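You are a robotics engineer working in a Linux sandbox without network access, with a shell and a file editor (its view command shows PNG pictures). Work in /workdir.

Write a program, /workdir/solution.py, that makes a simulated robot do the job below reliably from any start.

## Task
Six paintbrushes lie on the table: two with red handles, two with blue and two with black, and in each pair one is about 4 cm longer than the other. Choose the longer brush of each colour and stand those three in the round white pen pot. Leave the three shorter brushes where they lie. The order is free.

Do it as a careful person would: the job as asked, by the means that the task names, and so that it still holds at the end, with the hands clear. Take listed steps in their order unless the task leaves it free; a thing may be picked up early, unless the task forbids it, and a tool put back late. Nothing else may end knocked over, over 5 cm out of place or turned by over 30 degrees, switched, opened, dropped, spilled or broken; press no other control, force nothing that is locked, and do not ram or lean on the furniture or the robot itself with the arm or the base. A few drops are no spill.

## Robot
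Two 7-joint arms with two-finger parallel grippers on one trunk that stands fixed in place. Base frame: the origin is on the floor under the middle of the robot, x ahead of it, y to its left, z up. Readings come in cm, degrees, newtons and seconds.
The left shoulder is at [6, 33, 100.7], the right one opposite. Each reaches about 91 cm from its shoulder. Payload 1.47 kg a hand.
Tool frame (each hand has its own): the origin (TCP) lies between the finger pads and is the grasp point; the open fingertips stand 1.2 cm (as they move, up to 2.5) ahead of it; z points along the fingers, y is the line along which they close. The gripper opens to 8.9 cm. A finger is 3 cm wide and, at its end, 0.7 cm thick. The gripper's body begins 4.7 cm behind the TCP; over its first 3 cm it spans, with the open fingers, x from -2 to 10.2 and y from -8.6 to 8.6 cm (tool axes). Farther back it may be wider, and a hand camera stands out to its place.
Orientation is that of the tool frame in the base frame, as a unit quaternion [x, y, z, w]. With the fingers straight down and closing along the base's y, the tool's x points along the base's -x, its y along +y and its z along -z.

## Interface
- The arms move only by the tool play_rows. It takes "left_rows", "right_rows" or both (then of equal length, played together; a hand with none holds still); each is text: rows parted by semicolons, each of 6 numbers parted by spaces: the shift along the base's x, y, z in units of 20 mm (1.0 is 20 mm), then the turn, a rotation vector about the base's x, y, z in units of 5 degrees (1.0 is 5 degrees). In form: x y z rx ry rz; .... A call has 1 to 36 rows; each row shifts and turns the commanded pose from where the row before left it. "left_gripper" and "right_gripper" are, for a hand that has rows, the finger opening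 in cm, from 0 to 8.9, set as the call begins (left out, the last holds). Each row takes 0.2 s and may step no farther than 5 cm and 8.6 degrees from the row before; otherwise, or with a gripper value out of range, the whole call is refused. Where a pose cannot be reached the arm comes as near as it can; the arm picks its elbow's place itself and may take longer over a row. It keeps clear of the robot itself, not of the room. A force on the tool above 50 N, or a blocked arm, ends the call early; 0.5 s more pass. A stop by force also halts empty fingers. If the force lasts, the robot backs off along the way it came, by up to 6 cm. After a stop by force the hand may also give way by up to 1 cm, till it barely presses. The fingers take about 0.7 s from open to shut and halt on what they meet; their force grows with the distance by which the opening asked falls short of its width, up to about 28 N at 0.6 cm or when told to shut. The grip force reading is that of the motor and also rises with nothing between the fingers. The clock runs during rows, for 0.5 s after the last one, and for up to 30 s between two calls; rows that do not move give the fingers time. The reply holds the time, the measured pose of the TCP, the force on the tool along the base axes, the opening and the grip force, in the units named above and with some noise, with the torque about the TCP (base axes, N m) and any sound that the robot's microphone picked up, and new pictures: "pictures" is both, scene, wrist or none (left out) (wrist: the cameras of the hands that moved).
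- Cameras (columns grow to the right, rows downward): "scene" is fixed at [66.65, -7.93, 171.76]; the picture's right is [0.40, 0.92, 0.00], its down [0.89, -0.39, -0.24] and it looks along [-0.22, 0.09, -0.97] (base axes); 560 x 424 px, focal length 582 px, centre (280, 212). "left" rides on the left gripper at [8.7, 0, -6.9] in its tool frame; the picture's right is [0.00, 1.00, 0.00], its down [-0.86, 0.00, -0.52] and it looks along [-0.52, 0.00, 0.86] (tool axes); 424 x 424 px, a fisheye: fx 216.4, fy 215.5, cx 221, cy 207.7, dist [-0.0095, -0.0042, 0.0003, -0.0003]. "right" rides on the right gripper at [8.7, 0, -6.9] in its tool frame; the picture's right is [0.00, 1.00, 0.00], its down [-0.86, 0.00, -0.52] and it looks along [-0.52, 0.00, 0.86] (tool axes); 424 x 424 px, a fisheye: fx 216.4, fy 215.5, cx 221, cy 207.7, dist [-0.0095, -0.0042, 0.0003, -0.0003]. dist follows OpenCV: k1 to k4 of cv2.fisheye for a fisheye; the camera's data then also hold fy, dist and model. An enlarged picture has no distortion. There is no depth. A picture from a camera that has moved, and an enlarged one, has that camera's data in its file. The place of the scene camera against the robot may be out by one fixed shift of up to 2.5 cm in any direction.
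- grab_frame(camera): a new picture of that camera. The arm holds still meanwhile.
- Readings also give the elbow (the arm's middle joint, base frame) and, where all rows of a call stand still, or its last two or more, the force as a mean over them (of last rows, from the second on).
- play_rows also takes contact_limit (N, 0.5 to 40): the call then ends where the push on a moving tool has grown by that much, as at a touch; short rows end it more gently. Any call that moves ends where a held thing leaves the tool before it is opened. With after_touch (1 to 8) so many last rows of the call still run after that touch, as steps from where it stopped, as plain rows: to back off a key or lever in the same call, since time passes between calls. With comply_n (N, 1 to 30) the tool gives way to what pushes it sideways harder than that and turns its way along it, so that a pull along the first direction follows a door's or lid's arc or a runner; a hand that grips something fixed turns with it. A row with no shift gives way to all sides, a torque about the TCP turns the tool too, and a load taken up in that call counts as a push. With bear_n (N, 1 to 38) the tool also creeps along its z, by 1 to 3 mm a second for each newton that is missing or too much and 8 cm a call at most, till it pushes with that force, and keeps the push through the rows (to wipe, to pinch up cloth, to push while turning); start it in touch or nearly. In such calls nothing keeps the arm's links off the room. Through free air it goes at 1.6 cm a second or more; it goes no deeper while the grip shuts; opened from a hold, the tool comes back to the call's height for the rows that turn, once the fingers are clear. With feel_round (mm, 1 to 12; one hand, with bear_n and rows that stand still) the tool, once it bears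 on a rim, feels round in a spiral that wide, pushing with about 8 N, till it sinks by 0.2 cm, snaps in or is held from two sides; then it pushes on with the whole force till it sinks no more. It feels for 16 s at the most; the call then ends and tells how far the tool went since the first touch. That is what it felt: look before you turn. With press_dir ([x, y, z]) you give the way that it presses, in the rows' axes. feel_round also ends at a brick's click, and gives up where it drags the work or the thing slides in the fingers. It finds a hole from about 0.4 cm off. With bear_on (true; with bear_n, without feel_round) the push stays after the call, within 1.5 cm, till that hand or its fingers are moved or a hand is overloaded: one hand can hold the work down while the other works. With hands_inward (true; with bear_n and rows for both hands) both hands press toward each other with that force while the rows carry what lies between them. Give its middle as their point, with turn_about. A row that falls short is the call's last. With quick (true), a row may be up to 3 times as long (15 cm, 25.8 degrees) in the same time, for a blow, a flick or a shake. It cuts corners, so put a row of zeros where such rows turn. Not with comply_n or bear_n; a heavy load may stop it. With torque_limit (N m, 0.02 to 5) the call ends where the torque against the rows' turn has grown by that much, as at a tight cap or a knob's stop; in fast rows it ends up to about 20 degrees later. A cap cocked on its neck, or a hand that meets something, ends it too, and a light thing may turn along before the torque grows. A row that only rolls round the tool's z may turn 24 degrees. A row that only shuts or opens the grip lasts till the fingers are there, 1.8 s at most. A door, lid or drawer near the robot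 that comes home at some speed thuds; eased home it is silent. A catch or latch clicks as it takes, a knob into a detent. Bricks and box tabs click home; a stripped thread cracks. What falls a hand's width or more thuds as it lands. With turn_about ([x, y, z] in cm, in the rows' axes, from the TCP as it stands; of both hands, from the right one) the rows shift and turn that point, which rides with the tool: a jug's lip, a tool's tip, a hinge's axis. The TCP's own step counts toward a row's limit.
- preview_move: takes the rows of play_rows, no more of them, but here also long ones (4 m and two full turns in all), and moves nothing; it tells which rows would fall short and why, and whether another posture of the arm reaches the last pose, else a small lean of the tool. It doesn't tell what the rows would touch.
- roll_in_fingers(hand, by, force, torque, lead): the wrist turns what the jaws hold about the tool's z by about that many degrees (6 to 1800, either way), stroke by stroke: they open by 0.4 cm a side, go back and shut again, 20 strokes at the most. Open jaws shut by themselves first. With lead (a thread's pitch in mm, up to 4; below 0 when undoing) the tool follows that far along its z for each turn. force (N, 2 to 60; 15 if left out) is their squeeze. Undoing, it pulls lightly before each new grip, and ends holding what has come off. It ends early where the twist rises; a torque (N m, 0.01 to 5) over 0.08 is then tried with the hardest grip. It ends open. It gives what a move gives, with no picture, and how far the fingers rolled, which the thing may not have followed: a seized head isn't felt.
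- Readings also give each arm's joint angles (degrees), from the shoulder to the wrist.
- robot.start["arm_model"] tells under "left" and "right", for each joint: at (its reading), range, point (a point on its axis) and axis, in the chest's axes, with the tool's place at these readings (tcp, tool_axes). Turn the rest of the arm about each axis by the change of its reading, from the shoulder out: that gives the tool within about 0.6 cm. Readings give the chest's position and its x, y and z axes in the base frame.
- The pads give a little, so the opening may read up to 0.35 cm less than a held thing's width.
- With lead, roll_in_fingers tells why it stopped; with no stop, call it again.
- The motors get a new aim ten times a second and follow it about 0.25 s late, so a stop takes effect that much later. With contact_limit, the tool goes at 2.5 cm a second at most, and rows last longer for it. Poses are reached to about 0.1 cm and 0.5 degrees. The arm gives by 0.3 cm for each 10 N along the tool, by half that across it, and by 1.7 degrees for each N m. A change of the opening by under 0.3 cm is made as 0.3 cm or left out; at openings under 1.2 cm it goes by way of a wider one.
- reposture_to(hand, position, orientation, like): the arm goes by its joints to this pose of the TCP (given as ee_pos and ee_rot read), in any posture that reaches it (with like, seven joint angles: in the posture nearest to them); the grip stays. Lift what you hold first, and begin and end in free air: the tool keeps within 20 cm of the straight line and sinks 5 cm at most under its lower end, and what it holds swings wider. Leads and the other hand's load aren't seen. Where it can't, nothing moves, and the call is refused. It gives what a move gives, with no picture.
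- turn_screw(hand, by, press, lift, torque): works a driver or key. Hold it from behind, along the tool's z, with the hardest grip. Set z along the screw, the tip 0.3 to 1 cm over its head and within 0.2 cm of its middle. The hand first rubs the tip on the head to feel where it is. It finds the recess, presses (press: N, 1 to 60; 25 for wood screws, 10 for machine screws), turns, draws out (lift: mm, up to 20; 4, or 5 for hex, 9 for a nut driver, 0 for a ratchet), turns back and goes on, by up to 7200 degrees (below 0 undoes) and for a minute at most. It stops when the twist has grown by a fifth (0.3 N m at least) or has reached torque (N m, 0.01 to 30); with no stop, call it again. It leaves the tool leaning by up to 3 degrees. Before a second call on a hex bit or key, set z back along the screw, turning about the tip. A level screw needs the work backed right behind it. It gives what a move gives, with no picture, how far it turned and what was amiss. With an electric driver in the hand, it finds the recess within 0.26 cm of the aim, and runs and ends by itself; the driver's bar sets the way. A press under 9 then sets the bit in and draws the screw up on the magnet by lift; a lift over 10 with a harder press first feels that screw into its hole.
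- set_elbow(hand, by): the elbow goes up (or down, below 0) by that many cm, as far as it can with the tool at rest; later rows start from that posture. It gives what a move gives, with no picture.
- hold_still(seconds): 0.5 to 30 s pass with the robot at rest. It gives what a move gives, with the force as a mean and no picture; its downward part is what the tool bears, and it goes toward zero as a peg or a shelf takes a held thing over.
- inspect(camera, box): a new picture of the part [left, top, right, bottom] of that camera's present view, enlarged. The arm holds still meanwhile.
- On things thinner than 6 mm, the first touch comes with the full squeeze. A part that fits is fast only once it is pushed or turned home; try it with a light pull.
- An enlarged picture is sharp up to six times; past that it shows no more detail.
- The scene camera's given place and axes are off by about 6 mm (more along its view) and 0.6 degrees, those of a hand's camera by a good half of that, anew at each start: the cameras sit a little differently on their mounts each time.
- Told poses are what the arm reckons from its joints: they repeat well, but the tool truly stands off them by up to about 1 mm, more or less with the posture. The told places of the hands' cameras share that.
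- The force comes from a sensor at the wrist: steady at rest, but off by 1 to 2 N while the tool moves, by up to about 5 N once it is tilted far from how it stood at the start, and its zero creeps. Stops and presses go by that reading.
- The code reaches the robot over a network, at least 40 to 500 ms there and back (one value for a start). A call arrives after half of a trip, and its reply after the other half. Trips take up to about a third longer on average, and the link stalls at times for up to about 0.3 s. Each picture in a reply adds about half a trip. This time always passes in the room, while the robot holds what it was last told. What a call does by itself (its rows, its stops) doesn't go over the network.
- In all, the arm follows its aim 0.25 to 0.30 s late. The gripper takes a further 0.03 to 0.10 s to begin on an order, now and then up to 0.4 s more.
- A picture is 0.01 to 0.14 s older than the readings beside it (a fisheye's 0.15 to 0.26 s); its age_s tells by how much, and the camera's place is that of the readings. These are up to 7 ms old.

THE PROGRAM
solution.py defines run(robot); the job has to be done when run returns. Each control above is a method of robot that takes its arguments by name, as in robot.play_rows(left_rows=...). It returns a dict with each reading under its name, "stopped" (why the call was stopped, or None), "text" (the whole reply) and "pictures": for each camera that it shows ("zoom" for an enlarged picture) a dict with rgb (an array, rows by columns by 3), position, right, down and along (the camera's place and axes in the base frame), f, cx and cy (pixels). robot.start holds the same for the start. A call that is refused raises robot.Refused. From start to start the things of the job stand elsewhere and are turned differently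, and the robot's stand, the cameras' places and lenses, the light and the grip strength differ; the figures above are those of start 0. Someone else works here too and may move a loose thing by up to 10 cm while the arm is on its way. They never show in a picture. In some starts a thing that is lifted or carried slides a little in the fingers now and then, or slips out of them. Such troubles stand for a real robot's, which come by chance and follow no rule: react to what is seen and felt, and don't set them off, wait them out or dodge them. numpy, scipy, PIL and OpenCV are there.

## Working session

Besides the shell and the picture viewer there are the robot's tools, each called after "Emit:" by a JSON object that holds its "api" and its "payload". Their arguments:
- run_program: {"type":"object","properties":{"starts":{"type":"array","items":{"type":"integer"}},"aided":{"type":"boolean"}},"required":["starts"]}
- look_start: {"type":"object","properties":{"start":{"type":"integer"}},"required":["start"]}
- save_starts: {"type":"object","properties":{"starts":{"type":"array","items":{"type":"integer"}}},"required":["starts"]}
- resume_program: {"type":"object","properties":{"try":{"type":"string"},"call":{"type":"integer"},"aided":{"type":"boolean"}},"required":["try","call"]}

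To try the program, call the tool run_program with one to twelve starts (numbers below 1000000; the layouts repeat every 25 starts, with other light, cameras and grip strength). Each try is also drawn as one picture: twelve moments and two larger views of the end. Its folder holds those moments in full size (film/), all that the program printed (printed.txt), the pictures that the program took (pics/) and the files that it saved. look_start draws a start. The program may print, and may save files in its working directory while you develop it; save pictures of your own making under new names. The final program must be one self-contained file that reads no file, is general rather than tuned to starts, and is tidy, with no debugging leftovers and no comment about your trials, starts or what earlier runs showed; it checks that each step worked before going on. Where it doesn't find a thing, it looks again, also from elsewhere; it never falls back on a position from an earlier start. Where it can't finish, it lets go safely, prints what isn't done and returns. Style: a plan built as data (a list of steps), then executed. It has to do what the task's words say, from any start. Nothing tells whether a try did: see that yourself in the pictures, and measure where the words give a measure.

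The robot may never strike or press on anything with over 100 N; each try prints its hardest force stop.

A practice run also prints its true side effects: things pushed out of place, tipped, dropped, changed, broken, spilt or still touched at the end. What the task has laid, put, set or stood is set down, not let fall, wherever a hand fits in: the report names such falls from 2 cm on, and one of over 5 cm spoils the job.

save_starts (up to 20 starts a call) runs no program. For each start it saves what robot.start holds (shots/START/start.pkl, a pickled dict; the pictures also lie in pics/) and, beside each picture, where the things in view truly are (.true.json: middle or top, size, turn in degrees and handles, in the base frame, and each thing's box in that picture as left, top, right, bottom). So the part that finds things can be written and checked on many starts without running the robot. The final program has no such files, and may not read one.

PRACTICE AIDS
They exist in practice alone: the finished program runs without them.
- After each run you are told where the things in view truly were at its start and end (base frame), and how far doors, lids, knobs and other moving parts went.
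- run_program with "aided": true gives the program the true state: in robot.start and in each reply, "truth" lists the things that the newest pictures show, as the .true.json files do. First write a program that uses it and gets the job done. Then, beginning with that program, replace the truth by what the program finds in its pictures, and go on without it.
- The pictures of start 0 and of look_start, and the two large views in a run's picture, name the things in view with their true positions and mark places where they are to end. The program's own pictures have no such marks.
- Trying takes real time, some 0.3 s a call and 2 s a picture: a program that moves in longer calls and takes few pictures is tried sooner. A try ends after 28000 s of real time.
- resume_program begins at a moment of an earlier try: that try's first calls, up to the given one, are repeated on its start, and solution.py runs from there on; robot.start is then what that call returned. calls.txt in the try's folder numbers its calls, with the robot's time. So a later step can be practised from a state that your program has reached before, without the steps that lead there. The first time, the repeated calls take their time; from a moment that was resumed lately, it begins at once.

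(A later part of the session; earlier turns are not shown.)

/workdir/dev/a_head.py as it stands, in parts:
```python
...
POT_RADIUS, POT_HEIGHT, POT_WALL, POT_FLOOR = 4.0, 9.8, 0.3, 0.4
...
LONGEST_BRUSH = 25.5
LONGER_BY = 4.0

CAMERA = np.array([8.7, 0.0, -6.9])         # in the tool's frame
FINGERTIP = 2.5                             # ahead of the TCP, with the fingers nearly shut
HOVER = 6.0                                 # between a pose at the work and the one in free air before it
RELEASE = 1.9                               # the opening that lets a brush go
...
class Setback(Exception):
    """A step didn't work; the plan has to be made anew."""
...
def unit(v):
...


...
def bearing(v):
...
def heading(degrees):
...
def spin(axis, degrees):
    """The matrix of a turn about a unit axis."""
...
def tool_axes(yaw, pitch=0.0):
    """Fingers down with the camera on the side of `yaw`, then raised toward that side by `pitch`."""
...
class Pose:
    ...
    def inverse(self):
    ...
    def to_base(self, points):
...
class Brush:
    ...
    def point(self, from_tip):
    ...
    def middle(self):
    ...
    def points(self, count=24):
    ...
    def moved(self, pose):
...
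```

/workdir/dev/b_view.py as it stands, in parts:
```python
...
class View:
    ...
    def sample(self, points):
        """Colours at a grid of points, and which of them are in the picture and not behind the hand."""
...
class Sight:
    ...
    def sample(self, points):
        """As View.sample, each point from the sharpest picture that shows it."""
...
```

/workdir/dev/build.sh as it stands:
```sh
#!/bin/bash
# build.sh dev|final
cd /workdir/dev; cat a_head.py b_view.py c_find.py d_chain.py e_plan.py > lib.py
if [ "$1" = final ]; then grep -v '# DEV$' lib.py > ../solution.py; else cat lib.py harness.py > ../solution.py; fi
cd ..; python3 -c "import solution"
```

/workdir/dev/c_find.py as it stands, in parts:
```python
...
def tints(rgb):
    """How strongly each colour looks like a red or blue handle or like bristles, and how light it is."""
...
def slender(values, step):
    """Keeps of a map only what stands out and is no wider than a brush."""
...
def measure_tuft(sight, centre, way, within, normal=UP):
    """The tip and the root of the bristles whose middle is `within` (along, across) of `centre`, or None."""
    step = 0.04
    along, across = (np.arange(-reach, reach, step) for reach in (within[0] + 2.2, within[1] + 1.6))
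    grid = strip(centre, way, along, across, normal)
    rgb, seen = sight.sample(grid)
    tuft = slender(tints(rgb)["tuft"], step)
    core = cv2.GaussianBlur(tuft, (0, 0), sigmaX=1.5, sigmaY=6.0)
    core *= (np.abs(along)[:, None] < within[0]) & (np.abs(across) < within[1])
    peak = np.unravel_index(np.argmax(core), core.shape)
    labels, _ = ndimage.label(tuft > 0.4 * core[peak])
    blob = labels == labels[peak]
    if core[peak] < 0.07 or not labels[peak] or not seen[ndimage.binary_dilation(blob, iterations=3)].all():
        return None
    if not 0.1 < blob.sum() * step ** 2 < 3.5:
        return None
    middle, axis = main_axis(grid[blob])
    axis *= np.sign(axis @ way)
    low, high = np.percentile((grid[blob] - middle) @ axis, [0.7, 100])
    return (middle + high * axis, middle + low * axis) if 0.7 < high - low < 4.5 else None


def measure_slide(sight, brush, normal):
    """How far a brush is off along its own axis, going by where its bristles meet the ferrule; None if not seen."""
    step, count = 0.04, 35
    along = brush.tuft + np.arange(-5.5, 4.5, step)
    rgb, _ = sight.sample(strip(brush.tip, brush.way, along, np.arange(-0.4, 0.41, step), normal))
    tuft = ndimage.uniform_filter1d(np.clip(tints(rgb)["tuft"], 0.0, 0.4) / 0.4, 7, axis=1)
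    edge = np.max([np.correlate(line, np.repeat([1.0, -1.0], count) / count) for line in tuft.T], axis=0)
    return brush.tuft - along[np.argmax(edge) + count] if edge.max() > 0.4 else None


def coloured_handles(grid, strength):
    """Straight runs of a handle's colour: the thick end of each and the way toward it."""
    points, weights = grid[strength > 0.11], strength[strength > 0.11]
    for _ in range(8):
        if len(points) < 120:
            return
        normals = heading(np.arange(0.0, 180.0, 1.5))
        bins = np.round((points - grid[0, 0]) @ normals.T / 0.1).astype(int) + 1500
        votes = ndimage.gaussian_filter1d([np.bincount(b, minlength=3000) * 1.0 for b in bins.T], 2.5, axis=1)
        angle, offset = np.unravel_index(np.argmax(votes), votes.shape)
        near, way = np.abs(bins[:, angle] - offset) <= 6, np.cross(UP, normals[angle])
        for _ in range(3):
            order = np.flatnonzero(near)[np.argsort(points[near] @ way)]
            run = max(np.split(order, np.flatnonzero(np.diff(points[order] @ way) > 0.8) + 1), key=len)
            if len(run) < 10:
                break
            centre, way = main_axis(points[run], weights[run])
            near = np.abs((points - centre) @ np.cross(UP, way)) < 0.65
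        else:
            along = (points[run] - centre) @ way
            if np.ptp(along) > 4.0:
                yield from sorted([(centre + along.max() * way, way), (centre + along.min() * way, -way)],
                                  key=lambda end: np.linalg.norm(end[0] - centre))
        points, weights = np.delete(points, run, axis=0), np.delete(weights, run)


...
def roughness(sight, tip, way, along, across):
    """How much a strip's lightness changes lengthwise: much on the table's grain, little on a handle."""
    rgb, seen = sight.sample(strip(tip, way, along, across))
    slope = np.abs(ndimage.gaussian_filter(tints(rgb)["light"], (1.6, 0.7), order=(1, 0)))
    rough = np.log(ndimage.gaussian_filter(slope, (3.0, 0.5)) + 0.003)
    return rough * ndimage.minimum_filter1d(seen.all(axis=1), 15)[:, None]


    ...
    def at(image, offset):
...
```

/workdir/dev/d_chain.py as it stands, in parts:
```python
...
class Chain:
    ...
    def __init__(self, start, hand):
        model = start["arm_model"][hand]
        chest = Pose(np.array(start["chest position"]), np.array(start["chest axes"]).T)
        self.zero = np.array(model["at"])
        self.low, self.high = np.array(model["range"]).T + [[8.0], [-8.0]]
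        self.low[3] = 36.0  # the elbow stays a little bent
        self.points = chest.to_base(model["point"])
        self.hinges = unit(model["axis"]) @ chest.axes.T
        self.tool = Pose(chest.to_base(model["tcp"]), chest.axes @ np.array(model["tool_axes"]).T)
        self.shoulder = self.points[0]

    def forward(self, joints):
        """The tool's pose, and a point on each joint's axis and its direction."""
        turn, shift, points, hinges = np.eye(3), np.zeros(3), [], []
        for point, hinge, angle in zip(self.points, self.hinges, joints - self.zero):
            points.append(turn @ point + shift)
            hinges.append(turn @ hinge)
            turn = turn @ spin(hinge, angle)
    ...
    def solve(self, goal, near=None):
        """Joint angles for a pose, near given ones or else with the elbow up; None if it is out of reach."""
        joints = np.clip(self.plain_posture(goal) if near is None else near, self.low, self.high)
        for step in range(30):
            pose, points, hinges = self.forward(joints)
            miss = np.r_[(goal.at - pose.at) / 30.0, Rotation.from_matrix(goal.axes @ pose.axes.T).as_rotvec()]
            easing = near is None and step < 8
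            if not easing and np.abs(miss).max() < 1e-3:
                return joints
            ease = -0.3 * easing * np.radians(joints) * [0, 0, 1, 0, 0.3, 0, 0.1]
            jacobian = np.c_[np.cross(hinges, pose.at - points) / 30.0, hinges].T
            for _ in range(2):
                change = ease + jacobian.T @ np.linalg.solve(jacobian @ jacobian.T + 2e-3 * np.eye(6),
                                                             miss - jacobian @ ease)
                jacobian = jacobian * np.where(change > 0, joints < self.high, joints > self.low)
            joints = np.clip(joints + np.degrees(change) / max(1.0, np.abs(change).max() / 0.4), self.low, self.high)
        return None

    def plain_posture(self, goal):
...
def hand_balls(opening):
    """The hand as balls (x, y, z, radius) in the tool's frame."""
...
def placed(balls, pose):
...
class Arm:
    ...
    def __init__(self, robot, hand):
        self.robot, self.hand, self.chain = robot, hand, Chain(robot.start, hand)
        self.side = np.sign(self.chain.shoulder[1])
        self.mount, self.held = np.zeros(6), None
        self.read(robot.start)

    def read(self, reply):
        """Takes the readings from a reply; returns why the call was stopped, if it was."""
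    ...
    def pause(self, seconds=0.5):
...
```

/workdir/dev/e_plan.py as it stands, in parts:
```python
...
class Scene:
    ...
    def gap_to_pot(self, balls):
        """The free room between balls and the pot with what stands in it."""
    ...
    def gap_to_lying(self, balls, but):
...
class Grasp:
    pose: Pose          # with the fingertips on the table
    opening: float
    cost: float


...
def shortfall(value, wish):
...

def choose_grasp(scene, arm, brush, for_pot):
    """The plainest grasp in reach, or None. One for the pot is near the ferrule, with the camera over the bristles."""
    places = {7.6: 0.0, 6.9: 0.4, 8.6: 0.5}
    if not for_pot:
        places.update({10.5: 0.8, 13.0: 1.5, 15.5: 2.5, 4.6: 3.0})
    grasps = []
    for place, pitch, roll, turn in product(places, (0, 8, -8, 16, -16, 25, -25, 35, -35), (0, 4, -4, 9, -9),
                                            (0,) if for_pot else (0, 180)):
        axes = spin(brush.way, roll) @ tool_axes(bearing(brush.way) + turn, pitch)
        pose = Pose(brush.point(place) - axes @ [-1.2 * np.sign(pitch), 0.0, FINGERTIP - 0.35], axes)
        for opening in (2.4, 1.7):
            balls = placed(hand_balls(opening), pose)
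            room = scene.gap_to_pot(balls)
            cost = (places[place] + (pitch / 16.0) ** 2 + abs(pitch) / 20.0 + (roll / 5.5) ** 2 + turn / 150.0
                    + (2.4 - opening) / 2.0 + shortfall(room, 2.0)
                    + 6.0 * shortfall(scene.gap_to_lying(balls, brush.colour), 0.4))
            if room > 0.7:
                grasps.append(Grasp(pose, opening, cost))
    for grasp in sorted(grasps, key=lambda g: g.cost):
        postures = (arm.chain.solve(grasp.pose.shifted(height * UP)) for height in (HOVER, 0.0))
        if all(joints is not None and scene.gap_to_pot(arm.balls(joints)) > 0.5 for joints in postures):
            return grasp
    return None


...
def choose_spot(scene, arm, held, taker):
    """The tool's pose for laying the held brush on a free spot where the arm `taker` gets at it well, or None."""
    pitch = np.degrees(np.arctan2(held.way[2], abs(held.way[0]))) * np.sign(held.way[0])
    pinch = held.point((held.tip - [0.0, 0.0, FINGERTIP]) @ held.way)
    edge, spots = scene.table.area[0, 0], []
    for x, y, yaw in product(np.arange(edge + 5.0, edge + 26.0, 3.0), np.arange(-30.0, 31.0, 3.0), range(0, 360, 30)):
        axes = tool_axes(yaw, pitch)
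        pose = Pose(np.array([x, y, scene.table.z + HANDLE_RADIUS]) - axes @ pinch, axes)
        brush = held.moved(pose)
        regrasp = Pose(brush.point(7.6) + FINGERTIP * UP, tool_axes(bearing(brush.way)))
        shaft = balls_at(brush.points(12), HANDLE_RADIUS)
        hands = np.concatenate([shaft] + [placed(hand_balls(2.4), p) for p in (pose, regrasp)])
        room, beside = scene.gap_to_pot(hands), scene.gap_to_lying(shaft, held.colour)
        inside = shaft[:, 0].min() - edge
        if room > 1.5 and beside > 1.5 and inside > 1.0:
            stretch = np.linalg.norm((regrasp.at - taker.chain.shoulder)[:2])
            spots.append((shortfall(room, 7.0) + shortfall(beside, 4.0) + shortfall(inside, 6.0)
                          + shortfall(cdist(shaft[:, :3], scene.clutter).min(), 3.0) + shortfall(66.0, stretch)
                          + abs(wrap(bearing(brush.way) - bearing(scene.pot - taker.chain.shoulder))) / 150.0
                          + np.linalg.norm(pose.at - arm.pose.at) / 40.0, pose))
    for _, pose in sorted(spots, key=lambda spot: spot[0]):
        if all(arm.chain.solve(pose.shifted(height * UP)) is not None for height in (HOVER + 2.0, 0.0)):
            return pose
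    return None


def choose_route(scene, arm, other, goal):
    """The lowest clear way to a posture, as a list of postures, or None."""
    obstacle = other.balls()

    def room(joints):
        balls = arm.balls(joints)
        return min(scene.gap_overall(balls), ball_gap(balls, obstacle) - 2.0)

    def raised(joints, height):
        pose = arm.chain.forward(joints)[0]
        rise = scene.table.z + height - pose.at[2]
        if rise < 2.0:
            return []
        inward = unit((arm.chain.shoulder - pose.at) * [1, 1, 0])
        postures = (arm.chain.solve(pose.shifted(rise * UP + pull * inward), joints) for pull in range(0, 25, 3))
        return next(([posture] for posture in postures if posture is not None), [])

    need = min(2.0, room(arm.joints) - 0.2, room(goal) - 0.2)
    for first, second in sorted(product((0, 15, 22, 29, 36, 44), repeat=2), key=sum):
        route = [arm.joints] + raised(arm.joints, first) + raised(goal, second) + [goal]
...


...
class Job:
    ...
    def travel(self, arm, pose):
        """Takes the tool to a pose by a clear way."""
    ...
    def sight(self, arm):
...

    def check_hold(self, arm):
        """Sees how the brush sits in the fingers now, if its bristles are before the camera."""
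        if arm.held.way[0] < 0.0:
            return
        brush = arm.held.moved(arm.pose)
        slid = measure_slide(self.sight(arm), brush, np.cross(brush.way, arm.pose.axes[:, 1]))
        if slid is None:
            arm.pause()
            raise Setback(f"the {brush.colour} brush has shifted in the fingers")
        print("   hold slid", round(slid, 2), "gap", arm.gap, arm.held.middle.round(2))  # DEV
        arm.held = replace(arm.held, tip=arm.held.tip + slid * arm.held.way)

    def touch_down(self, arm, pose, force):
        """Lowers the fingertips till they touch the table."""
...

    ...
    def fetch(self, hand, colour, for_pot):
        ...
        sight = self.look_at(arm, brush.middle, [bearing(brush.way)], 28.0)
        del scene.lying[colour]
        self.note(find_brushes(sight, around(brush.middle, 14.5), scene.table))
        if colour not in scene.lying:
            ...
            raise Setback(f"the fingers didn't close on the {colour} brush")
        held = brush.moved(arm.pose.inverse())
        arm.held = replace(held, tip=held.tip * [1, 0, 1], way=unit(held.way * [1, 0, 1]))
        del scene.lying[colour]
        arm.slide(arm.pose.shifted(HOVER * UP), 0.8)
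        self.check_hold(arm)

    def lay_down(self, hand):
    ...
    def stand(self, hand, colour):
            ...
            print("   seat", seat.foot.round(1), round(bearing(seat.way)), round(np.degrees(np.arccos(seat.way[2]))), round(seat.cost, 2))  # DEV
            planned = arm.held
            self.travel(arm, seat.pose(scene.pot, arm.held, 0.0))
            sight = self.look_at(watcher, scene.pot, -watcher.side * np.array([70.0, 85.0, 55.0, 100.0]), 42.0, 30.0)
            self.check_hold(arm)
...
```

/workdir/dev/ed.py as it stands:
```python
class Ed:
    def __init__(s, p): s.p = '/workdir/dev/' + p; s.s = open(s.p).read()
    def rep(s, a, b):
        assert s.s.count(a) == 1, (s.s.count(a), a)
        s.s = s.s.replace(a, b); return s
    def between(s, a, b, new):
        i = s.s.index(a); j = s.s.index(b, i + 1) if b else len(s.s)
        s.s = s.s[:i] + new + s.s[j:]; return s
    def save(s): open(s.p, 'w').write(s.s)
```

```bash
cd /workdir && python3 dev/ev.py 011; for s in 4 9 12 13 14; do echo == $s; grep -B8 "slipped out" runs/011_start$s/log.txt | cut -c1-118 | sed 's/      //' | grep -v "pot \[\|seat\|hold slid"; grep -A60 "slipped out" runs/011_start$s/log.txt | grep -E "seen.* 2[0-9]\.[0-9] [23]" | head -3; done; echo; grep -h inhand runs/011_*/log.txt | sed 's/.*inhand//' | awk -F'[][,]' '{ if ($8>0.1 || $8<-0.1) print }' | uniq | head -30
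```

```text
3 fetr fetr sea fetr star fetr star fetl layl fetr star | odd 1 ref 3 potjump 0.3 slid []
4 fetr star sea fetl fetl sea fetl layl fetr star fetr star | odd 0 ref 1 potjump 0.3 slid [0.94]
5 fetr fetr star fetr star fetr star | odd 0 ref 0 potjump 0.2 slid []
6 fetr star fetr star fetl layl fetr star | odd 0 ref 1 potjump 0.1 slid []
7 fetr star fetr star fetl layl fetr fetr sea fetr star | odd 0 ref 1 potjump 0.3 slid []
8 fetl fetl sea fetr star fetr star fetl layl fetr star | odd 0 ref 1 potjump 0.3 slid []
9 fetr star fetl layl sea fetr star fetr star | odd 0 ref 0 potjump 0.5 slid [-0.62, 0.58]
10 fetr star fetr star fetl layl fetr star | odd 0 ref 0 potjump 0.4 slid []
11 fetr star fetr star fetr star | odd 0 ref 2 potjump 0.4 slid [-0.5, -0.54, -0.38]
12 fetr star fetr star fetr fetr sea fetr star sea | odd 2 ref 1 potjump 0.4 slid [-0.82, 0.7]
13 fetr fetr sea fetr star fetr sea fetr star fetr star | odd 0 ref 2 potjump 0.1 slid []
14 fetr star fetr star fetl layl sea fetr star | odd 1 ref 0 potjump 0.4 slid [-0.5, -0.42, 0.42]
== 4
. 96.0 play_r r [60.81, 11.67, 84.51] 0.92 [-0.1, -0.1, -0.1] [41, 60, -5, 45, 4, 75, 127]  
    T [60.8, 15.0, 82.4] -90.0 2 [81.5, 83.3] inhand [-3.3, -0.0, 2.1] [1.0, 0.01, -0.03]
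stand right blue
. 97.9 repost r [58.52, 9.7, 98.24] 0.92 [-0.1, -0.4, -0.2] [41, 50, -6, 41, 4, 90, 127]  
. 100.0 repost r [68.56, 0.42, 99.03] 0.92 [0.1, 0.5, 0.0] [29, 27, -2, 88, 1, 36, 64]  
. 102.8 repost r [63.17, -12.82, 102.04] 0.0 [0.0, 1.0, 1.0] [22, 4, -2, 135, 2, -18, -1] stopped (right hand): 
setback: the blue brush has slipped out of the fingers
   seen red [71.57 11.07 76.55] -60.6 22.7 2.88
   seen black [52.45  7.88 76.55] 57.5 23.3 2.96
   seen black [52.73  8.55 76.55] 58.8 22.7 2.92
== 9
. 145.5 play_r l [76.8, 24.0, 78.47] 2.36 [-0.5, -0.2, 1.0] [6, 66, 2, 44, -2, 70, -18] stopped in row 16 (left 
   touch [ 0.07  0.04 -0.22]
. 147.3 play_r l [76.81, 23.99, 78.47] 0.88 [-0.2, -0.2, 0.4] [6, 66, 2, 44, -2, 70, -18]  
. 149.5 play_r l [76.76, 23.99, 84.41] 0.88 [-0.2, 0.1, 0.0] [6, 64, 2, 38, -2, 78, -18]  
    T [76.2, 24.4, 82.4] -26.0 0 [81.9, 82.9] inhand [-0.7, -0.1, 2.0] [1.0, -0.0, -0.0]
lay_down left
. 152.3 repost l [67.55, -1.35, 84.57] 0.0 [-1.5, -1.9, 0.4] [28, 59, 2, 47, -1, 74, -83] stopped (left hand): t
setback: the red brush has slipped out of the fingers
   seen blue [61.57 17.09 76.54] 97.3 22.4 2.88
   seen red [68.41 -0.42 76.54] -106.6 22.7 2.92
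   seen red [68.36 -0.27 76.54] -106.8 22.4 2.92
== 12
. 296.3 play_r r [65.4, 12.41, 78.72] 0.93 [-0.1, 0.2, -0.5] [37, 66, 2, 46, -4, 59, -80]  
. 298.6 play_r r [65.42, 12.43, 84.69] 0.93 [-0.1, 0.3, -0.8] [37, 63, 2, 42, -4, 66, -80]  
    T [67.4, 9.6, 82.5] 120.0 1 [82.0, 83.0] inhand [-3.4, 0.0, 2.2] [1.0, -0.02, -0.02]
stand right red
. 301.4 repost r [79.17, -12.54, 99.48] 0.93 [-0.2, 0.6, -1.7] [9, 34, 8, 81, -8, 28, -35]  
. 303.1 repost r [73.85, -33.1, 110.91] 0.0 [-1.4, -0.2, -0.2] [-20, 10, 20, 114, -10, -4, 1] stopped (right han
setback: the red brush has slipped out of the fingers
   seen red [ 83.86 -28.26  76.45] -93.3 22.7 2.92
== 13
   tuft shift [0.07 0.16 0.  ] cost 1.18
. 179.5 play_r r [71.7, 3.09, 80.09] 2.39 [-0.4, 0.0, 0.6] [29, 66, -3, 43, 6, 62, 134]  
   tuft shift [0.03 0.1  0.  ] cost 1.18
. 180.8 play_r r [71.69, 3.19, 79.54] 2.39 [-0.3, -0.1, 0.6] [29, 67, -3, 43, 6, 62, 134]  
. 184.1 play_r r [71.74, 3.19, 78.86] 2.39 [-0.6, -0.1, 1.4] [30, 68, -4, 43, 6, 61, 135] stopped in row 13 (rig
   touch [0.01 0.01 0.11]
. 185.7 play_r r [71.73, 3.18, 78.85] 0.91 [-0.3, 0.0, 0.8] [30, 66, -3, 45, 6, 59, 134]  
. 187.8 play_r r [71.76, 3.13, 84.57] 0.0 [-0.2, -0.1, 0.6] [30, 63, -4, 42, 6, 66, 135] stopped in row 8 (right
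setback: the red brush has slipped out of the fingers
   seen blue [58.01  7.99 76.45] 75.1 22.5 2.96
   seen red [72.58  5.25 76.45] -109.0 22.7 2.92
   seen red [72.54  5.28 76.45] -109.5 22.4 2.96
== 14
. 196.0 play_r l [72.91, 16.61, 78.49] 2.38 [-0.1, 0.1, 0.8] [12, 57, 2, 61, -2, 62, -76] stopped in row 15 (lef
   touch [ 0.08 -0.05 -0.16]
. 197.6 play_r l [72.91, 16.61, 78.48] 0.94 [0.0, 0.1, -0.1] [12, 57, 2, 61, -2, 62, -76]  
. 199.9 play_r l [72.87, 16.6, 84.46] 0.94 [-0.6, 0.1, -0.1] [12, 53, 3, 58, -2, 69, -76]  
    T [72.9, 20.0, 82.2] -91.0 5 [80.8, 83.7] inhand [-3.4, -0.0, 2.3] [1.0, 0.01, -0.09]
lay_down left
. 202.7 repost l [62.62, 10.07, 85.07] 0.0 [-0.4, -2.1, 0.4] [18, 34, 4, 90, -3, 56, -67] stopped (left hand): t
setback: the red brush has slipped out of the fingers
   seen red [65.11 13.22 76.5 ] -92.0 22.6 2.88
   seen red [65.18 13.3  76.5 ] -91.6 22.4 2.92

 [-3.5, -0.1, 2.3] [0.99, 0.0, -0.11]
 [-3.4, -0.1, 2.3] [0.99, 0.0, -0.12]
 [-2.7, 0.1, 3.3] [0.96, -0.01, -0.28]
 [-2.8, -0.1, 3.6] [0.94, -0.0, -0.33]
 [-2.8, -0.1, 3.5] [0.94, -0.0, -0.33]
 [-2.9, -0.1, 3.6] [0.95, -0.0, -0.33]
 [-3.2, -0.1, 2.5] [0.99, -0.0, -0.17]
 [-3.1, -0.1, 2.5] [0.99, -0.0, -0.17]
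 [-3.2, -0.1, 2.5] [0.98, -0.0, -0.18]
 [-6.5, 3.2, 3.1] [0.97, 0.19, 0.14]
 [-6.3, 2.0, 3.4] [0.97, 0.16, 0.17]
 [-3.3, -0.0, 2.6] [0.99, 0.01, -0.15]
 [-2.6, -0.1, 2.5] [0.99, -0.0, -0.16]
 [-2.7, -0.0, 2.5] [0.99, -0.0, -0.16]
 [-2.7, -0.0, 2.5] [0.99, 0.0, -0.16]
 [-2.7, -0.0, 2.5] [0.99, -0.0, -0.16]
 [-6.1, -2.7, 3.0] [0.97, -0.21, 0.15]
 [-2.3, 0.0, 2.7] [0.91, -0.03, -0.42]
 [-2.4, 0.1, 2.6] [0.99, -0.0, -0.15]
 [-2.4, 0.0, 2.6] [0.99, -0.0, -0.15]
 [-2.4, 0.0, 2.6] [0.99, 0.0, -0.15]
 [-3.4, -0.0, 2.1] [0.95, -0.02, -0.32]
 [-1.9, -0.1, 1.9] [0.97, -0.01, 0.26]
 [-2.8, -0.0, 2.7] [0.99, 0.0, -0.16]
 [-3.0, 0.1, 2.8] [0.99, -0.01, -0.14]
 [-2.9, 0.2, 2.8] [0.99, -0.01, -0.14]
 [-2.9, 0.2, 2.7] [0.99, -0.01, -0.13]
 [-3.5, 0.1, 1.8] [0.99, 0.0, 0.14]
 [-3.4, -0.0, 1.8] [0.99, -0.0, 0.14]
 [-3.6, 0.0, 1.7] [0.98, 0.0, -0.21]
```

```bash
cd /workdir && for s in 9 11 12 14; do echo == $s; grep -E "^(fetch|stand|lay|setb)|inhand|hold slid|seat" runs/011_start$s/log.txt | sed 's/.*inhand//; s/gap.*//' | tr -s ' ' | tr '\n' ' ' | sed 's/fetch/\nfetch/g; s/hold slid/hs/g' | cut -c1-420; echo; done; grep -h "held thing" runs/011_start*/log.txt | head -1 | cut -c100-; grep -h -B1 ODD runs/011_start{3,12}/log.txt | cut -c1-110,200-
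```

```text
== 9

fetch right black True  [-3.3, 0.0, 2.6] [0.99, -0.0, -0.14]  hs -0.62  stand right black  seat [-2.8 -0.3 0.6] 6 32 0.8  [-3.6, 0.0, 2.6] [0.99, -0.01, -0.14]  hs -0.02   [-3.6, 0.1, 2.6] [0.99, -0.01, -0.14]  hs 0.02   [-3.5, 0.0, 2.6] [0.99, -0.01, -0.13]  hs 0.06  
fetch left red False  [-0.7, -0.1, 2.0] [1.0, -0.0, -0.0]  hs -0.06  lay_down left setback: the red brush has slipped out of the fingers 
fetch right red True  [-3.4, 0.0, 2.1] [1.0, 0.02, -0.01]  hs -0.1  stand right red  seat [-2.4 -1.5 0.6] -9 25 1.54  [-3.5, 0.1, 2.1] [1.0, 0.01, 0.0]  hs -0.02   [-3.5, -0.0, 2.0] [1.0, 0.01, 0.01]  hs 0.1   [-3.5, -0.0, 2.1] [1.0, 0.01, 0.0]  hs 0.06  
fetch right blue True  [-3.9, -0.1, 1.5] [0.96, -0.0, 0.27]  hs -0.02  stand right blue  seat [-2.7 1. 0.6] 21 25 1.81  [-3.4, 0.1, 1.8] [0.97, 0.01, 0.24]  hs 0.58   [-3.4, -0.0, 1.8] [0.97, 0.0, 0.25]  hs 0.02   [-3.4, -0.0, 1.8] [0.97, 0.01, 0.24]  [-3.4, 0.0, 1.7] [0.97, 0.01, 0.26]  hs -0.02  

== 11

fetch right black True  [-3.4, 0.1, 2.1] [1.0, 0.0, -0.0]  hs -0.18  stand right black  seat [-2.7 -1. 0.6] 21 32 0.81  [-3.5, -0.1, 2.3] [0.99, 0.0, -0.11]  hs -0.5   [-3.4, -0.1, 2.3] [0.99, 0.0, -0.12]  hs 0.02   [-3.5, -0.0, 2.3] [0.99, -0.0, -0.1]  hs 0.06  
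fetch right blue True  [-2.7, 0.1, 3.3] [0.96, -0.01, -0.28]  hs -0.26  stand right blue  seat [-1.9 -2.1 0.6] 6 25 1.53  [-2.8, -0.1, 3.6] [0.94, -0.0, -0.33]  hs -0.54   [-2.8, -0.1, 3.5] [0.94, -0.0, -0.33]  hs -0.02   [-2.9, -0.1, 3.6] [0.95, -0.0, -0.33]  hs -0.02  
fetch right red True  [-3.4, -0.1, 2.1] [1.0, 0.0, -0.0]  hs -0.18  stand right red  seat [-2.8 0.3 0.6] 36 25 2.01  [-3.2, -0.1, 2.5] [0.99, -0.0, -0.17]  hs -0.38   [-3.1, -0.1, 2.5] [0.99, -0.0, -0.17]  hs 0.02   [-3.2, -0.1, 2.5] [0.98, -0.0, -0.18]  [-6.5, 3.2, 3.1] [0.97, 0.19, 0.14]  [-6.3, 2.0, 3.4] [0.97, 0.16, 0.17]  hs -0.06  

== 12

fetch right black True  [-3.4, -0.0, 2.0] [1.0, -0.01, -0.02]  hs -0.26  stand right black  seat [-2.8 0. 0.6] -1 32 0.81  [-3.3, -0.1, 2.1] [1.0, -0.0, -0.0]  hs 0.18   [-3.3, -0.1, 2.1] [1.0, -0.0, -0.0]  hs -0.06   [-3.3, -0.1, 2.0] [1.0, -0.0, 0.0]  hs 0.06  
fetch right blue True  [-3.3, -0.0, 2.6] [0.99, 0.01, -0.15]  hs -0.82  stand right blue  seat [-2.1 -1.9 0.6] 0 25 1.51  [-2.6, -0.1, 2.5] [0.99, -0.0, -0.16]  hs 0.7   seat [-2.6 -1.3 0.6] -15 25 1.54  [-2.7, -0.0, 2.5] [0.99, -0.0, -0.16]  hs -0.02   [-2.7, -0.0, 2.5] [0.99, 0.0, -0.16]  hs 0.06   [-2.7, -0.0, 2.5] [0.99, -0.0, -0.16]  [-6.1, -2.7, 3.0] [0.97, -0.21, 0.15]  hs -0.1  
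fetch right red True setback: the red brush has moved 
fetch right red True setback: the red brush isn't where it was 
fetch right red True  [-3.4, 0.0, 2.2] [1.0, -0.02, -0.02]  hs -0.22  stand right red  seat [-2.1 -1.9 0.6] -1 25 1.47 setback: the red brush has slipped out of the fingers 

== 14

fetch right black True  [-3.5, -0.1, 2.1] [1.0, 0.02, -0.01]  hs -0.18  stand right black  seat [-2.7 -1. 0.6] 21 32 0.79  [-3.4, 0.0, 2.1] [1.0, 0.0, 0.01]  hs 0.26   [-3.4, -0.1, 2.1] [1.0, -0.0, -0.0]  hs -0.02   [-3.4, 0.0, 2.1] [1.0, -0.0, -0.0]  [-3.4, 0.1, 2.0] [1.0, 0.0, 0.0]  hs 0.02  
fetch right blue True  [-3.5, 0.0, 2.1] [1.0, 0.01, 0.0]  hs -0.14  stand right blue  seat [-2.7 1. 0.6] 21 25 1.46  [-3.4, -0.0, 2.0] [1.0, -0.0, 0.0]  hs 0.34   [-3.5, -0.1, 2.0] [1.0, 0.0, 0.0]  hs 0.02   [-3.4, 0.0, 2.0] [1.0, -0.0, 0.0]  hs 0.02  
fetch left red False  [-3.4, -0.0, 2.3] [1.0, 0.01, -0.09]  hs -0.5  lay_down left setback: the red brush has slipped out of the fingers 
fetch right red True  [-3.4, -0.0, 2.1] [0.95, -0.02, -0.32]  hs -0.42  stand right red  seat [-1.3 -2.5 0.6] 21 25 1.46  [-3.5, 0.1, 2.2] [1.0, -0.01, -0.07]  hs 0.42   [-3.4, 0.0, 2.2] [1.0, -0.0, -0.07]  hs -0.02   [-3.2, 0.0, 2.2] [1.0, -0.0, -0.05]  hs 0.18  

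 stopped (right hand): the held thing left the tool; the commanded pose is now the measured one ODD [-19.   6.  15. 120. -13. -11.  10.]
      . 180.4 play_r r [71.25, -34.85, 105.24] 0.92 [1.0, -0.4, 0.3] [-5, 9, 0, 122, -17, -10, 15]  
      . 182.5 repost r [71.28, -34.71, 102.37] 0.92 [0.9, -0.7, 0.7] [3, 12, -8, 124, -15, -14, 14]  ODD [ -2.
--
      . 104.2 play_r r [73.89, -33.58, 105.07] 0.93 [-0.8, 0.3, -1.3] [-1, 13, -2, 117, -13, -9, 13]  
      . 105.4 repost r [73.81, -33.75, 102.22] 0.93 [-0.3, 0.1, -1.1] [2, 16, -5, 118, -12, -13, 12]  ODD [ -1
--
      . 301.4 repost r [79.17, -12.54, 99.48] 0.93 [-0.2, 0.6, -1.7] [9, 34, 8, 81, -8, 28, -35]  
      . 303.1 repost r [73.85, -33.1, 110.91] 0.0 [-1.4, -0.2, -0.2] [-20, 10, 20, 114, -10, -4, 1] stopped (r[-19.   6.  15. 120. -13. -11.  10.]
```

```bash
cd /workdir && grep -A150 "slipped out" runs/011_start4/log.txt | grep -E "^[a-z]|seen blue|standing|    T|tuft shift" | cut -c1-110 | head -24; grep -B3 -A25 "has moved" runs/011_start5/log.txt | grep -E "^[a-z]|seen|tuft shift" | cut -c1-100; grep -h "touch \[" runs/011_*/log.txt | sed 's/.* \(-\?[0-9.]*\) *\]/\1/' | tr '\n' ' '; grep -h "tuft shift" runs/011_*/log.txt | sed 's/.*cost//' | uniq | tr '\n' ' '
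```

```text
setback: the blue brush has slipped out of the fingers
back_off
search_brushes
    T [60.1, -15.3, 85.7] 0.0 55 [76.3, 95.1]
   seen blue [52.9  36.79 76.55] 90.1 18.4 2.13
   standing? blue 355 1.0 0.91
fetch left red False
   tuft shift [-0.11  0.19  0.  ] cost 0.5
setback: the red brush has moved
back_off
fetch left red False
setback: the red brush isn't where it was
back_off
search_brushes
   seen blue [52.89 36.77 76.55] 90.1 18.3 2.23
   standing? red 323 1.0 -0.04
   standing? blue 379 1.0 0.9
   standing? red 477 1.0 -0.01
   standing? red 228 1.0 -0.09
   standing? red 8672 0.91 -0.0
   standing? red 446 1.0 -0.05
   standing? red 113 0.99 -0.1
fetch left red False
   tuft shift [ 0.   -0.02  0.  ] cost 2.6
   tuft shift [ 0.21 -0.05  0.  ] cost 0.0
setback: the red brush has moved
back_off
fetch right red True
   seen red [72.02 -1.32 76.55] -171.9 22.0 2.96
   tuft shift [ 0.09 -0.1   0.  ] cost 0.0
   tuft shift [ 0.04 -0.    0.  ] cost 0.0
stand right red
-0.13 -0.12 -0.13 -0.13 -0.11 -0.02  -0.09 -0.09 0.14 0.07 0.11  -0.03 -0.08 -0.11 -0.16 0.04 -0.16 -0.14 -0.22 -0.15 -0.18 -0.09 -0.21 -0.21 -0.22 -0.21 -0.23 0.02 -0.11 -0.13 -0.14 -0.16 -0.01 -0.12 -0.12  -0.07 -0.15 -0.07 -0.09 -0.22  0.08  0.17  0.0  2.2  0.0  2.68  0.0  0.65  1.18  0.0  0.53  0.0  0.5  2.6  0.0  0.4  0.0  1.58  0.0  1.68  0.0  1.15  0.53  2.33  0.0  0.8  0.0  2.83 
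```

```bash
cd /workdir/dev && python3 - <<'EOF'
from ed import Ed
e=Ed('c_find.py')
e.between('def measure_slide(','def coloured_handles(','''def tuft_map(sight, tool, held, spare=(0, 0)):
    """The tint of bristles round the tuft of a held brush, with `spare` more steps (along, across) on each side."""
    brush = held.moved(tool)
    along, across = (TUFT_STEP * np.arange(-count, count + 1) for count in np.add((50, 17), spare))
    rgb, _ = sight.whole.sample(brush.point(brush.tuft / 2 + along)[:, None] + np.outer(across, tool.axes[:, 1]))
    return np.clip(tints(rgb)["tuft"], 0.1, 0.6)


def measure_hold(sight, tool, held, pattern):
    """The brush as it has slid and swivelled in the fingers since its tuft looked like `pattern`, or None."""
    pinch, fits = held.point(held.tip[0] / held.way[0]), []
    for angle in np.arange(-30.0, 30.1, 0.5):
        turn = spin((0, 1, 0), angle)
        guess = held.moved(Pose(pinch - turn @ pinch, turn))
        scores = cv2.matchTemplate(tuft_map(sight, tool, guess, (90, 8)), pattern, cv2.TM_CCOEFF_NORMED).max(axis=1)
        fits.append((scores.max(), replace(guess, tip=guess.point(TUFT_STEP * (np.argmax(scores) - 90)))))
    score, brush = max(fits, key=lambda fit: fit[0])
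    print("   hold", round(float(score), 2), brush.middle.round(2).tolist(), brush.way.round(3).tolist())  # DEV
    return brush if score > 0.65 else None


''')
e.rep('''    slope = np.abs(ndimage.gaussian_filter(tints(rgb)["light"], (1.6, 0.7), order=(1, 0)))
''','''    light = tints(rgb)["light"]
    slope = np.abs(ndimage.gaussian_filter(light, (1.6, 0.7), order=(1, 0))) + 0.15 * np.clip(light - 0.5, 0.0, 0.2)
''').rep('''changes lengthwise: much on the table's grain, little on a handle."""''','''changes lengthwise: little on a handle, much on the grain. White counts as much."""''').save()
e=Ed('a_head.py')
e.rep('LONGER_BY = 4.0\n','LONGER_BY = 4.0\nTUFT_STEP = 0.04                            # of the grids on which bristles are measured\n').save()
e=Ed('c_find.py')
e.rep('''    step = 0.04
    along, across = (np.arange(-reach, reach, step)''','''    along, across = (np.arange(-reach, reach, TUFT_STEP)''').rep('''slender(tints(rgb)["tuft"], step)''','''slender(tints(rgb)["tuft"], TUFT_STEP)''').rep('blob.sum() * step ** 2','blob.sum() * TUFT_STEP ** 2').save()

e=Ed('d_chain.py')
e.rep('''        self.shoulder = self.points[0]
''','''        self.shoulder = self.points[0]
        self.span = max(self.stretch(self.forward(np.array([0, 0, 0, self.low[3], 0, bend, 0]))[0])
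                        for bend in range(-90, 180, 10))

    def stretch(self, pose):
        """From the shoulder to the wrist."""
        return np.linalg.norm(pose.to_base([0.0, 0.0, -27.0]) - self.shoulder)
''').rep('''        joints = np.clip(self.plain_posture(goal)''','''        if self.stretch(goal) > self.span:
            return None
        joints = np.clip(self.plain_posture(goal)''').rep('''        self.mount, self.held = np.zeros(6), None
''','''        self.mount, self.held = np.zeros(6), None
        self.as_taken = None  # the held brush and the look of its tuft as the fingers shut, if that was in view
''').save()

e=Ed('e_plan.py')
e.rep('''    opening: float
    cost''','''    place: float        # from the brush's tip
    opening: float
    cost''')
e.between('''    grasps = []
''','''    for grasp in sorted(grasps''','''    leans = list(product((0, 8, -8, 16, -16, 25, -25, 35, -35), (0, 4, -4, 9, -9), [0]))
    if not for_pot:
        leans += product((25, 35, 45, 55), [0], (0, 25, -25, 50, -50))
    grasps = []
    for place, (pitch, roll, skew), turn in product(places, leans, (0,) if for_pot else (0, 180)):
        axes = spin(brush.way, roll) @ tool_axes(bearing(brush.way) + turn + skew, pitch)
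        pose = Pose(brush.point(place) - axes @ [-1.2 * np.sign(pitch), 0.0, FINGERTIP - 0.35], axes)
        for opening in (3.2,) if skew else (2.4, 1.7):
            balls = placed(hand_balls(opening), pose)
            room = scene.gap_to_pot(balls)
            cost = (places[place] + (pitch / 16.0) ** 2 + abs(pitch) / 20.0 + (roll / 5.5) ** 2 + abs(skew) / 5.0
                    + turn / 150.0 + (2.4 - opening) / 2.0 + shortfall(room, 2.0)
                    + 6.0 * shortfall(scene.gap_to_lying(balls, brush.colour), 0.4))
            if room > 0.7:
                grasps.append(Grasp(pose, place, opening, cost))
''')
e.rep('''def choose_route(''','''def choose_staging(scene, arm, over):
    """A low pose beside the pot, from which the held brush is raised to the pose `over` it, or None."""
    axes = tool_axes(bearing(over.axes[:, 1]) + 90.0, level_pitch(arm.held))
    under = np.r_[over.at[:2], scene.table.z + FINGERTIP + HOVER]
    poses = [Pose(under + reach * way, axes) for reach in range(8, 25, 2) for way in heading(np.arange(0, 360, 15))]
    for pose in sorted(poses, key=lambda p: np.linalg.norm(p.at - under) + 0.3 * np.linalg.norm(p.at - arm.pose.at)):
        over_table = arm.held.moved(pose).middle[0] > scene.table.area[0, 0] + 6.0
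        if over_table and scene.gap_to_pot(placed(hand_balls(RELEASE), pose)) > 2.5:
            joints = arm.chain.solve(pose)
            if joints is not None and scene.gap_to_pot(arm.balls(joints)) > 2.5:
                return pose
    return None


def choose_route(''')
e.rep('''    pitch = np.degrees(np.arctan2(held.way[2], abs(held.way[0]))) * np.sign(held.way[0])
''','').rep('''        axes = tool_axes(yaw, pitch)
        pose = Pose(np.array([x, y, scene''','''        axes = tool_axes(yaw, level_pitch(held))
        pose = Pose(np.array([x, y, scene''')
e.rep('''def choose_grasp(''','''def level_pitch(held):
    """The tool's pitch at which the held brush is level."""
    return np.degrees(np.arctan(held.way[2] / held.way[0]))


def choose_grasp(''')
e.between('    def check_hold(','    def touch_down(','''    def check_hold(self, arm):
        """Sees how the brush sits in the fingers now, if its bristles are before the camera."""
        if arm.as_taken is None:
            return
        held = measure_hold(self.sight(arm), arm.pose, *arm.as_taken)
        if held is None:
            arm.pause()
            raise Setback(f"the {arm.held.colour} brush has shifted too far in the fingers")
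        arm.held = held

''')
e.between('''        held = brush.moved(arm.pose.inverse())
        arm.held''','''        del scene.lying[colour]
        arm.slide''','''        held = brush.moved(arm.pose.inverse())
        way = unit(held.way * [1, 0, 1])
        arm.held, arm.as_taken = replace(held, tip=held.point(grasp.place) * [1, 0, 1] + grasp.place * way, way=way), None
        if for_pot:
            arm.as_taken = arm.held, tuft_map(self.sight(arm), arm.pose, arm.held)
''')
e.rep('''            planned = arm.held
            self.travel(arm, seat.pose(scene.pot, arm.held, 0.0))
''','''            planned, over = arm.held, seat.pose(scene.pot, arm.held, 0.0)
            staging = choose_staging(scene, arm, over) if over.at[2] - arm.pose.at[2] > POT_HEIGHT else None
            for pose in filter(None, (staging, over)):
                self.travel(arm, pose)
''')
e.save()
EOF
cat > ev.py <<'EOF'
import sys,glob,re,numpy as np
nums=lambda l:[float(x) for x in re.findall(r'-?\d+\.?\d*',l)]
for d in sorted(glob.glob('/workdir/runs/%s_*'%sys.argv[1]),key=lambda d:int(d.split('start')[-1])):
    L=open(d+'/log.txt').read().split('\n')
    steps=[l.split()[0][:3]+(l.split()[1][0] if len(l.split())>1 else '') for l in L if l and l[0]!=' ' and l.split()[0] in('fetch','lay_down','stand','search_pot','search_brushes')]
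    pots=[nums(l)[:2] for l in L if l.startswith('   pot')]
    span=max((abs(a[0]-b[0])+abs(a[1]-b[1]) for a,b in zip(pots,pots[1:])),default=0)
    errs=[];sc=[];T=[];slips=[]
    for l in L:
        if 'inhand' in l:
            t=nums(l.split('inhand')[1])
            if abs(t[1])<0.5: T=t
        if l.startswith('   hold'):
            h=nums(l); sc.append(h[0])
            if T: errs.append((np.array(h[1:4])-11.25*np.array(h[4:7]))-(np.array(T[:3])-11.35*np.array(T[3:6])/np.linalg.norm(T[3:6])))
            T=[]
        if 'held thing left' in l: slips.append(np.round(nums(l)[1:4]).astype(int).tolist())
    e=np.array(errs)[:,[0,2]] if errs else np.zeros((1,2))
    print(d.split('start')[-1],' '.join(steps),'| odd',sum('ODD' in l and 'held thing' not in l for l in L),'ref',sum('REFUSED' in l for l in L),'pot %.1f'%span,'sc',min(sc,default=0),'footerr med',np.median(e,0).round(1),'max',np.abs(e).max(0).round(1),'slip' if slips else '',*slips)
EOF
./build.sh dev
```

```text
(no output)
```

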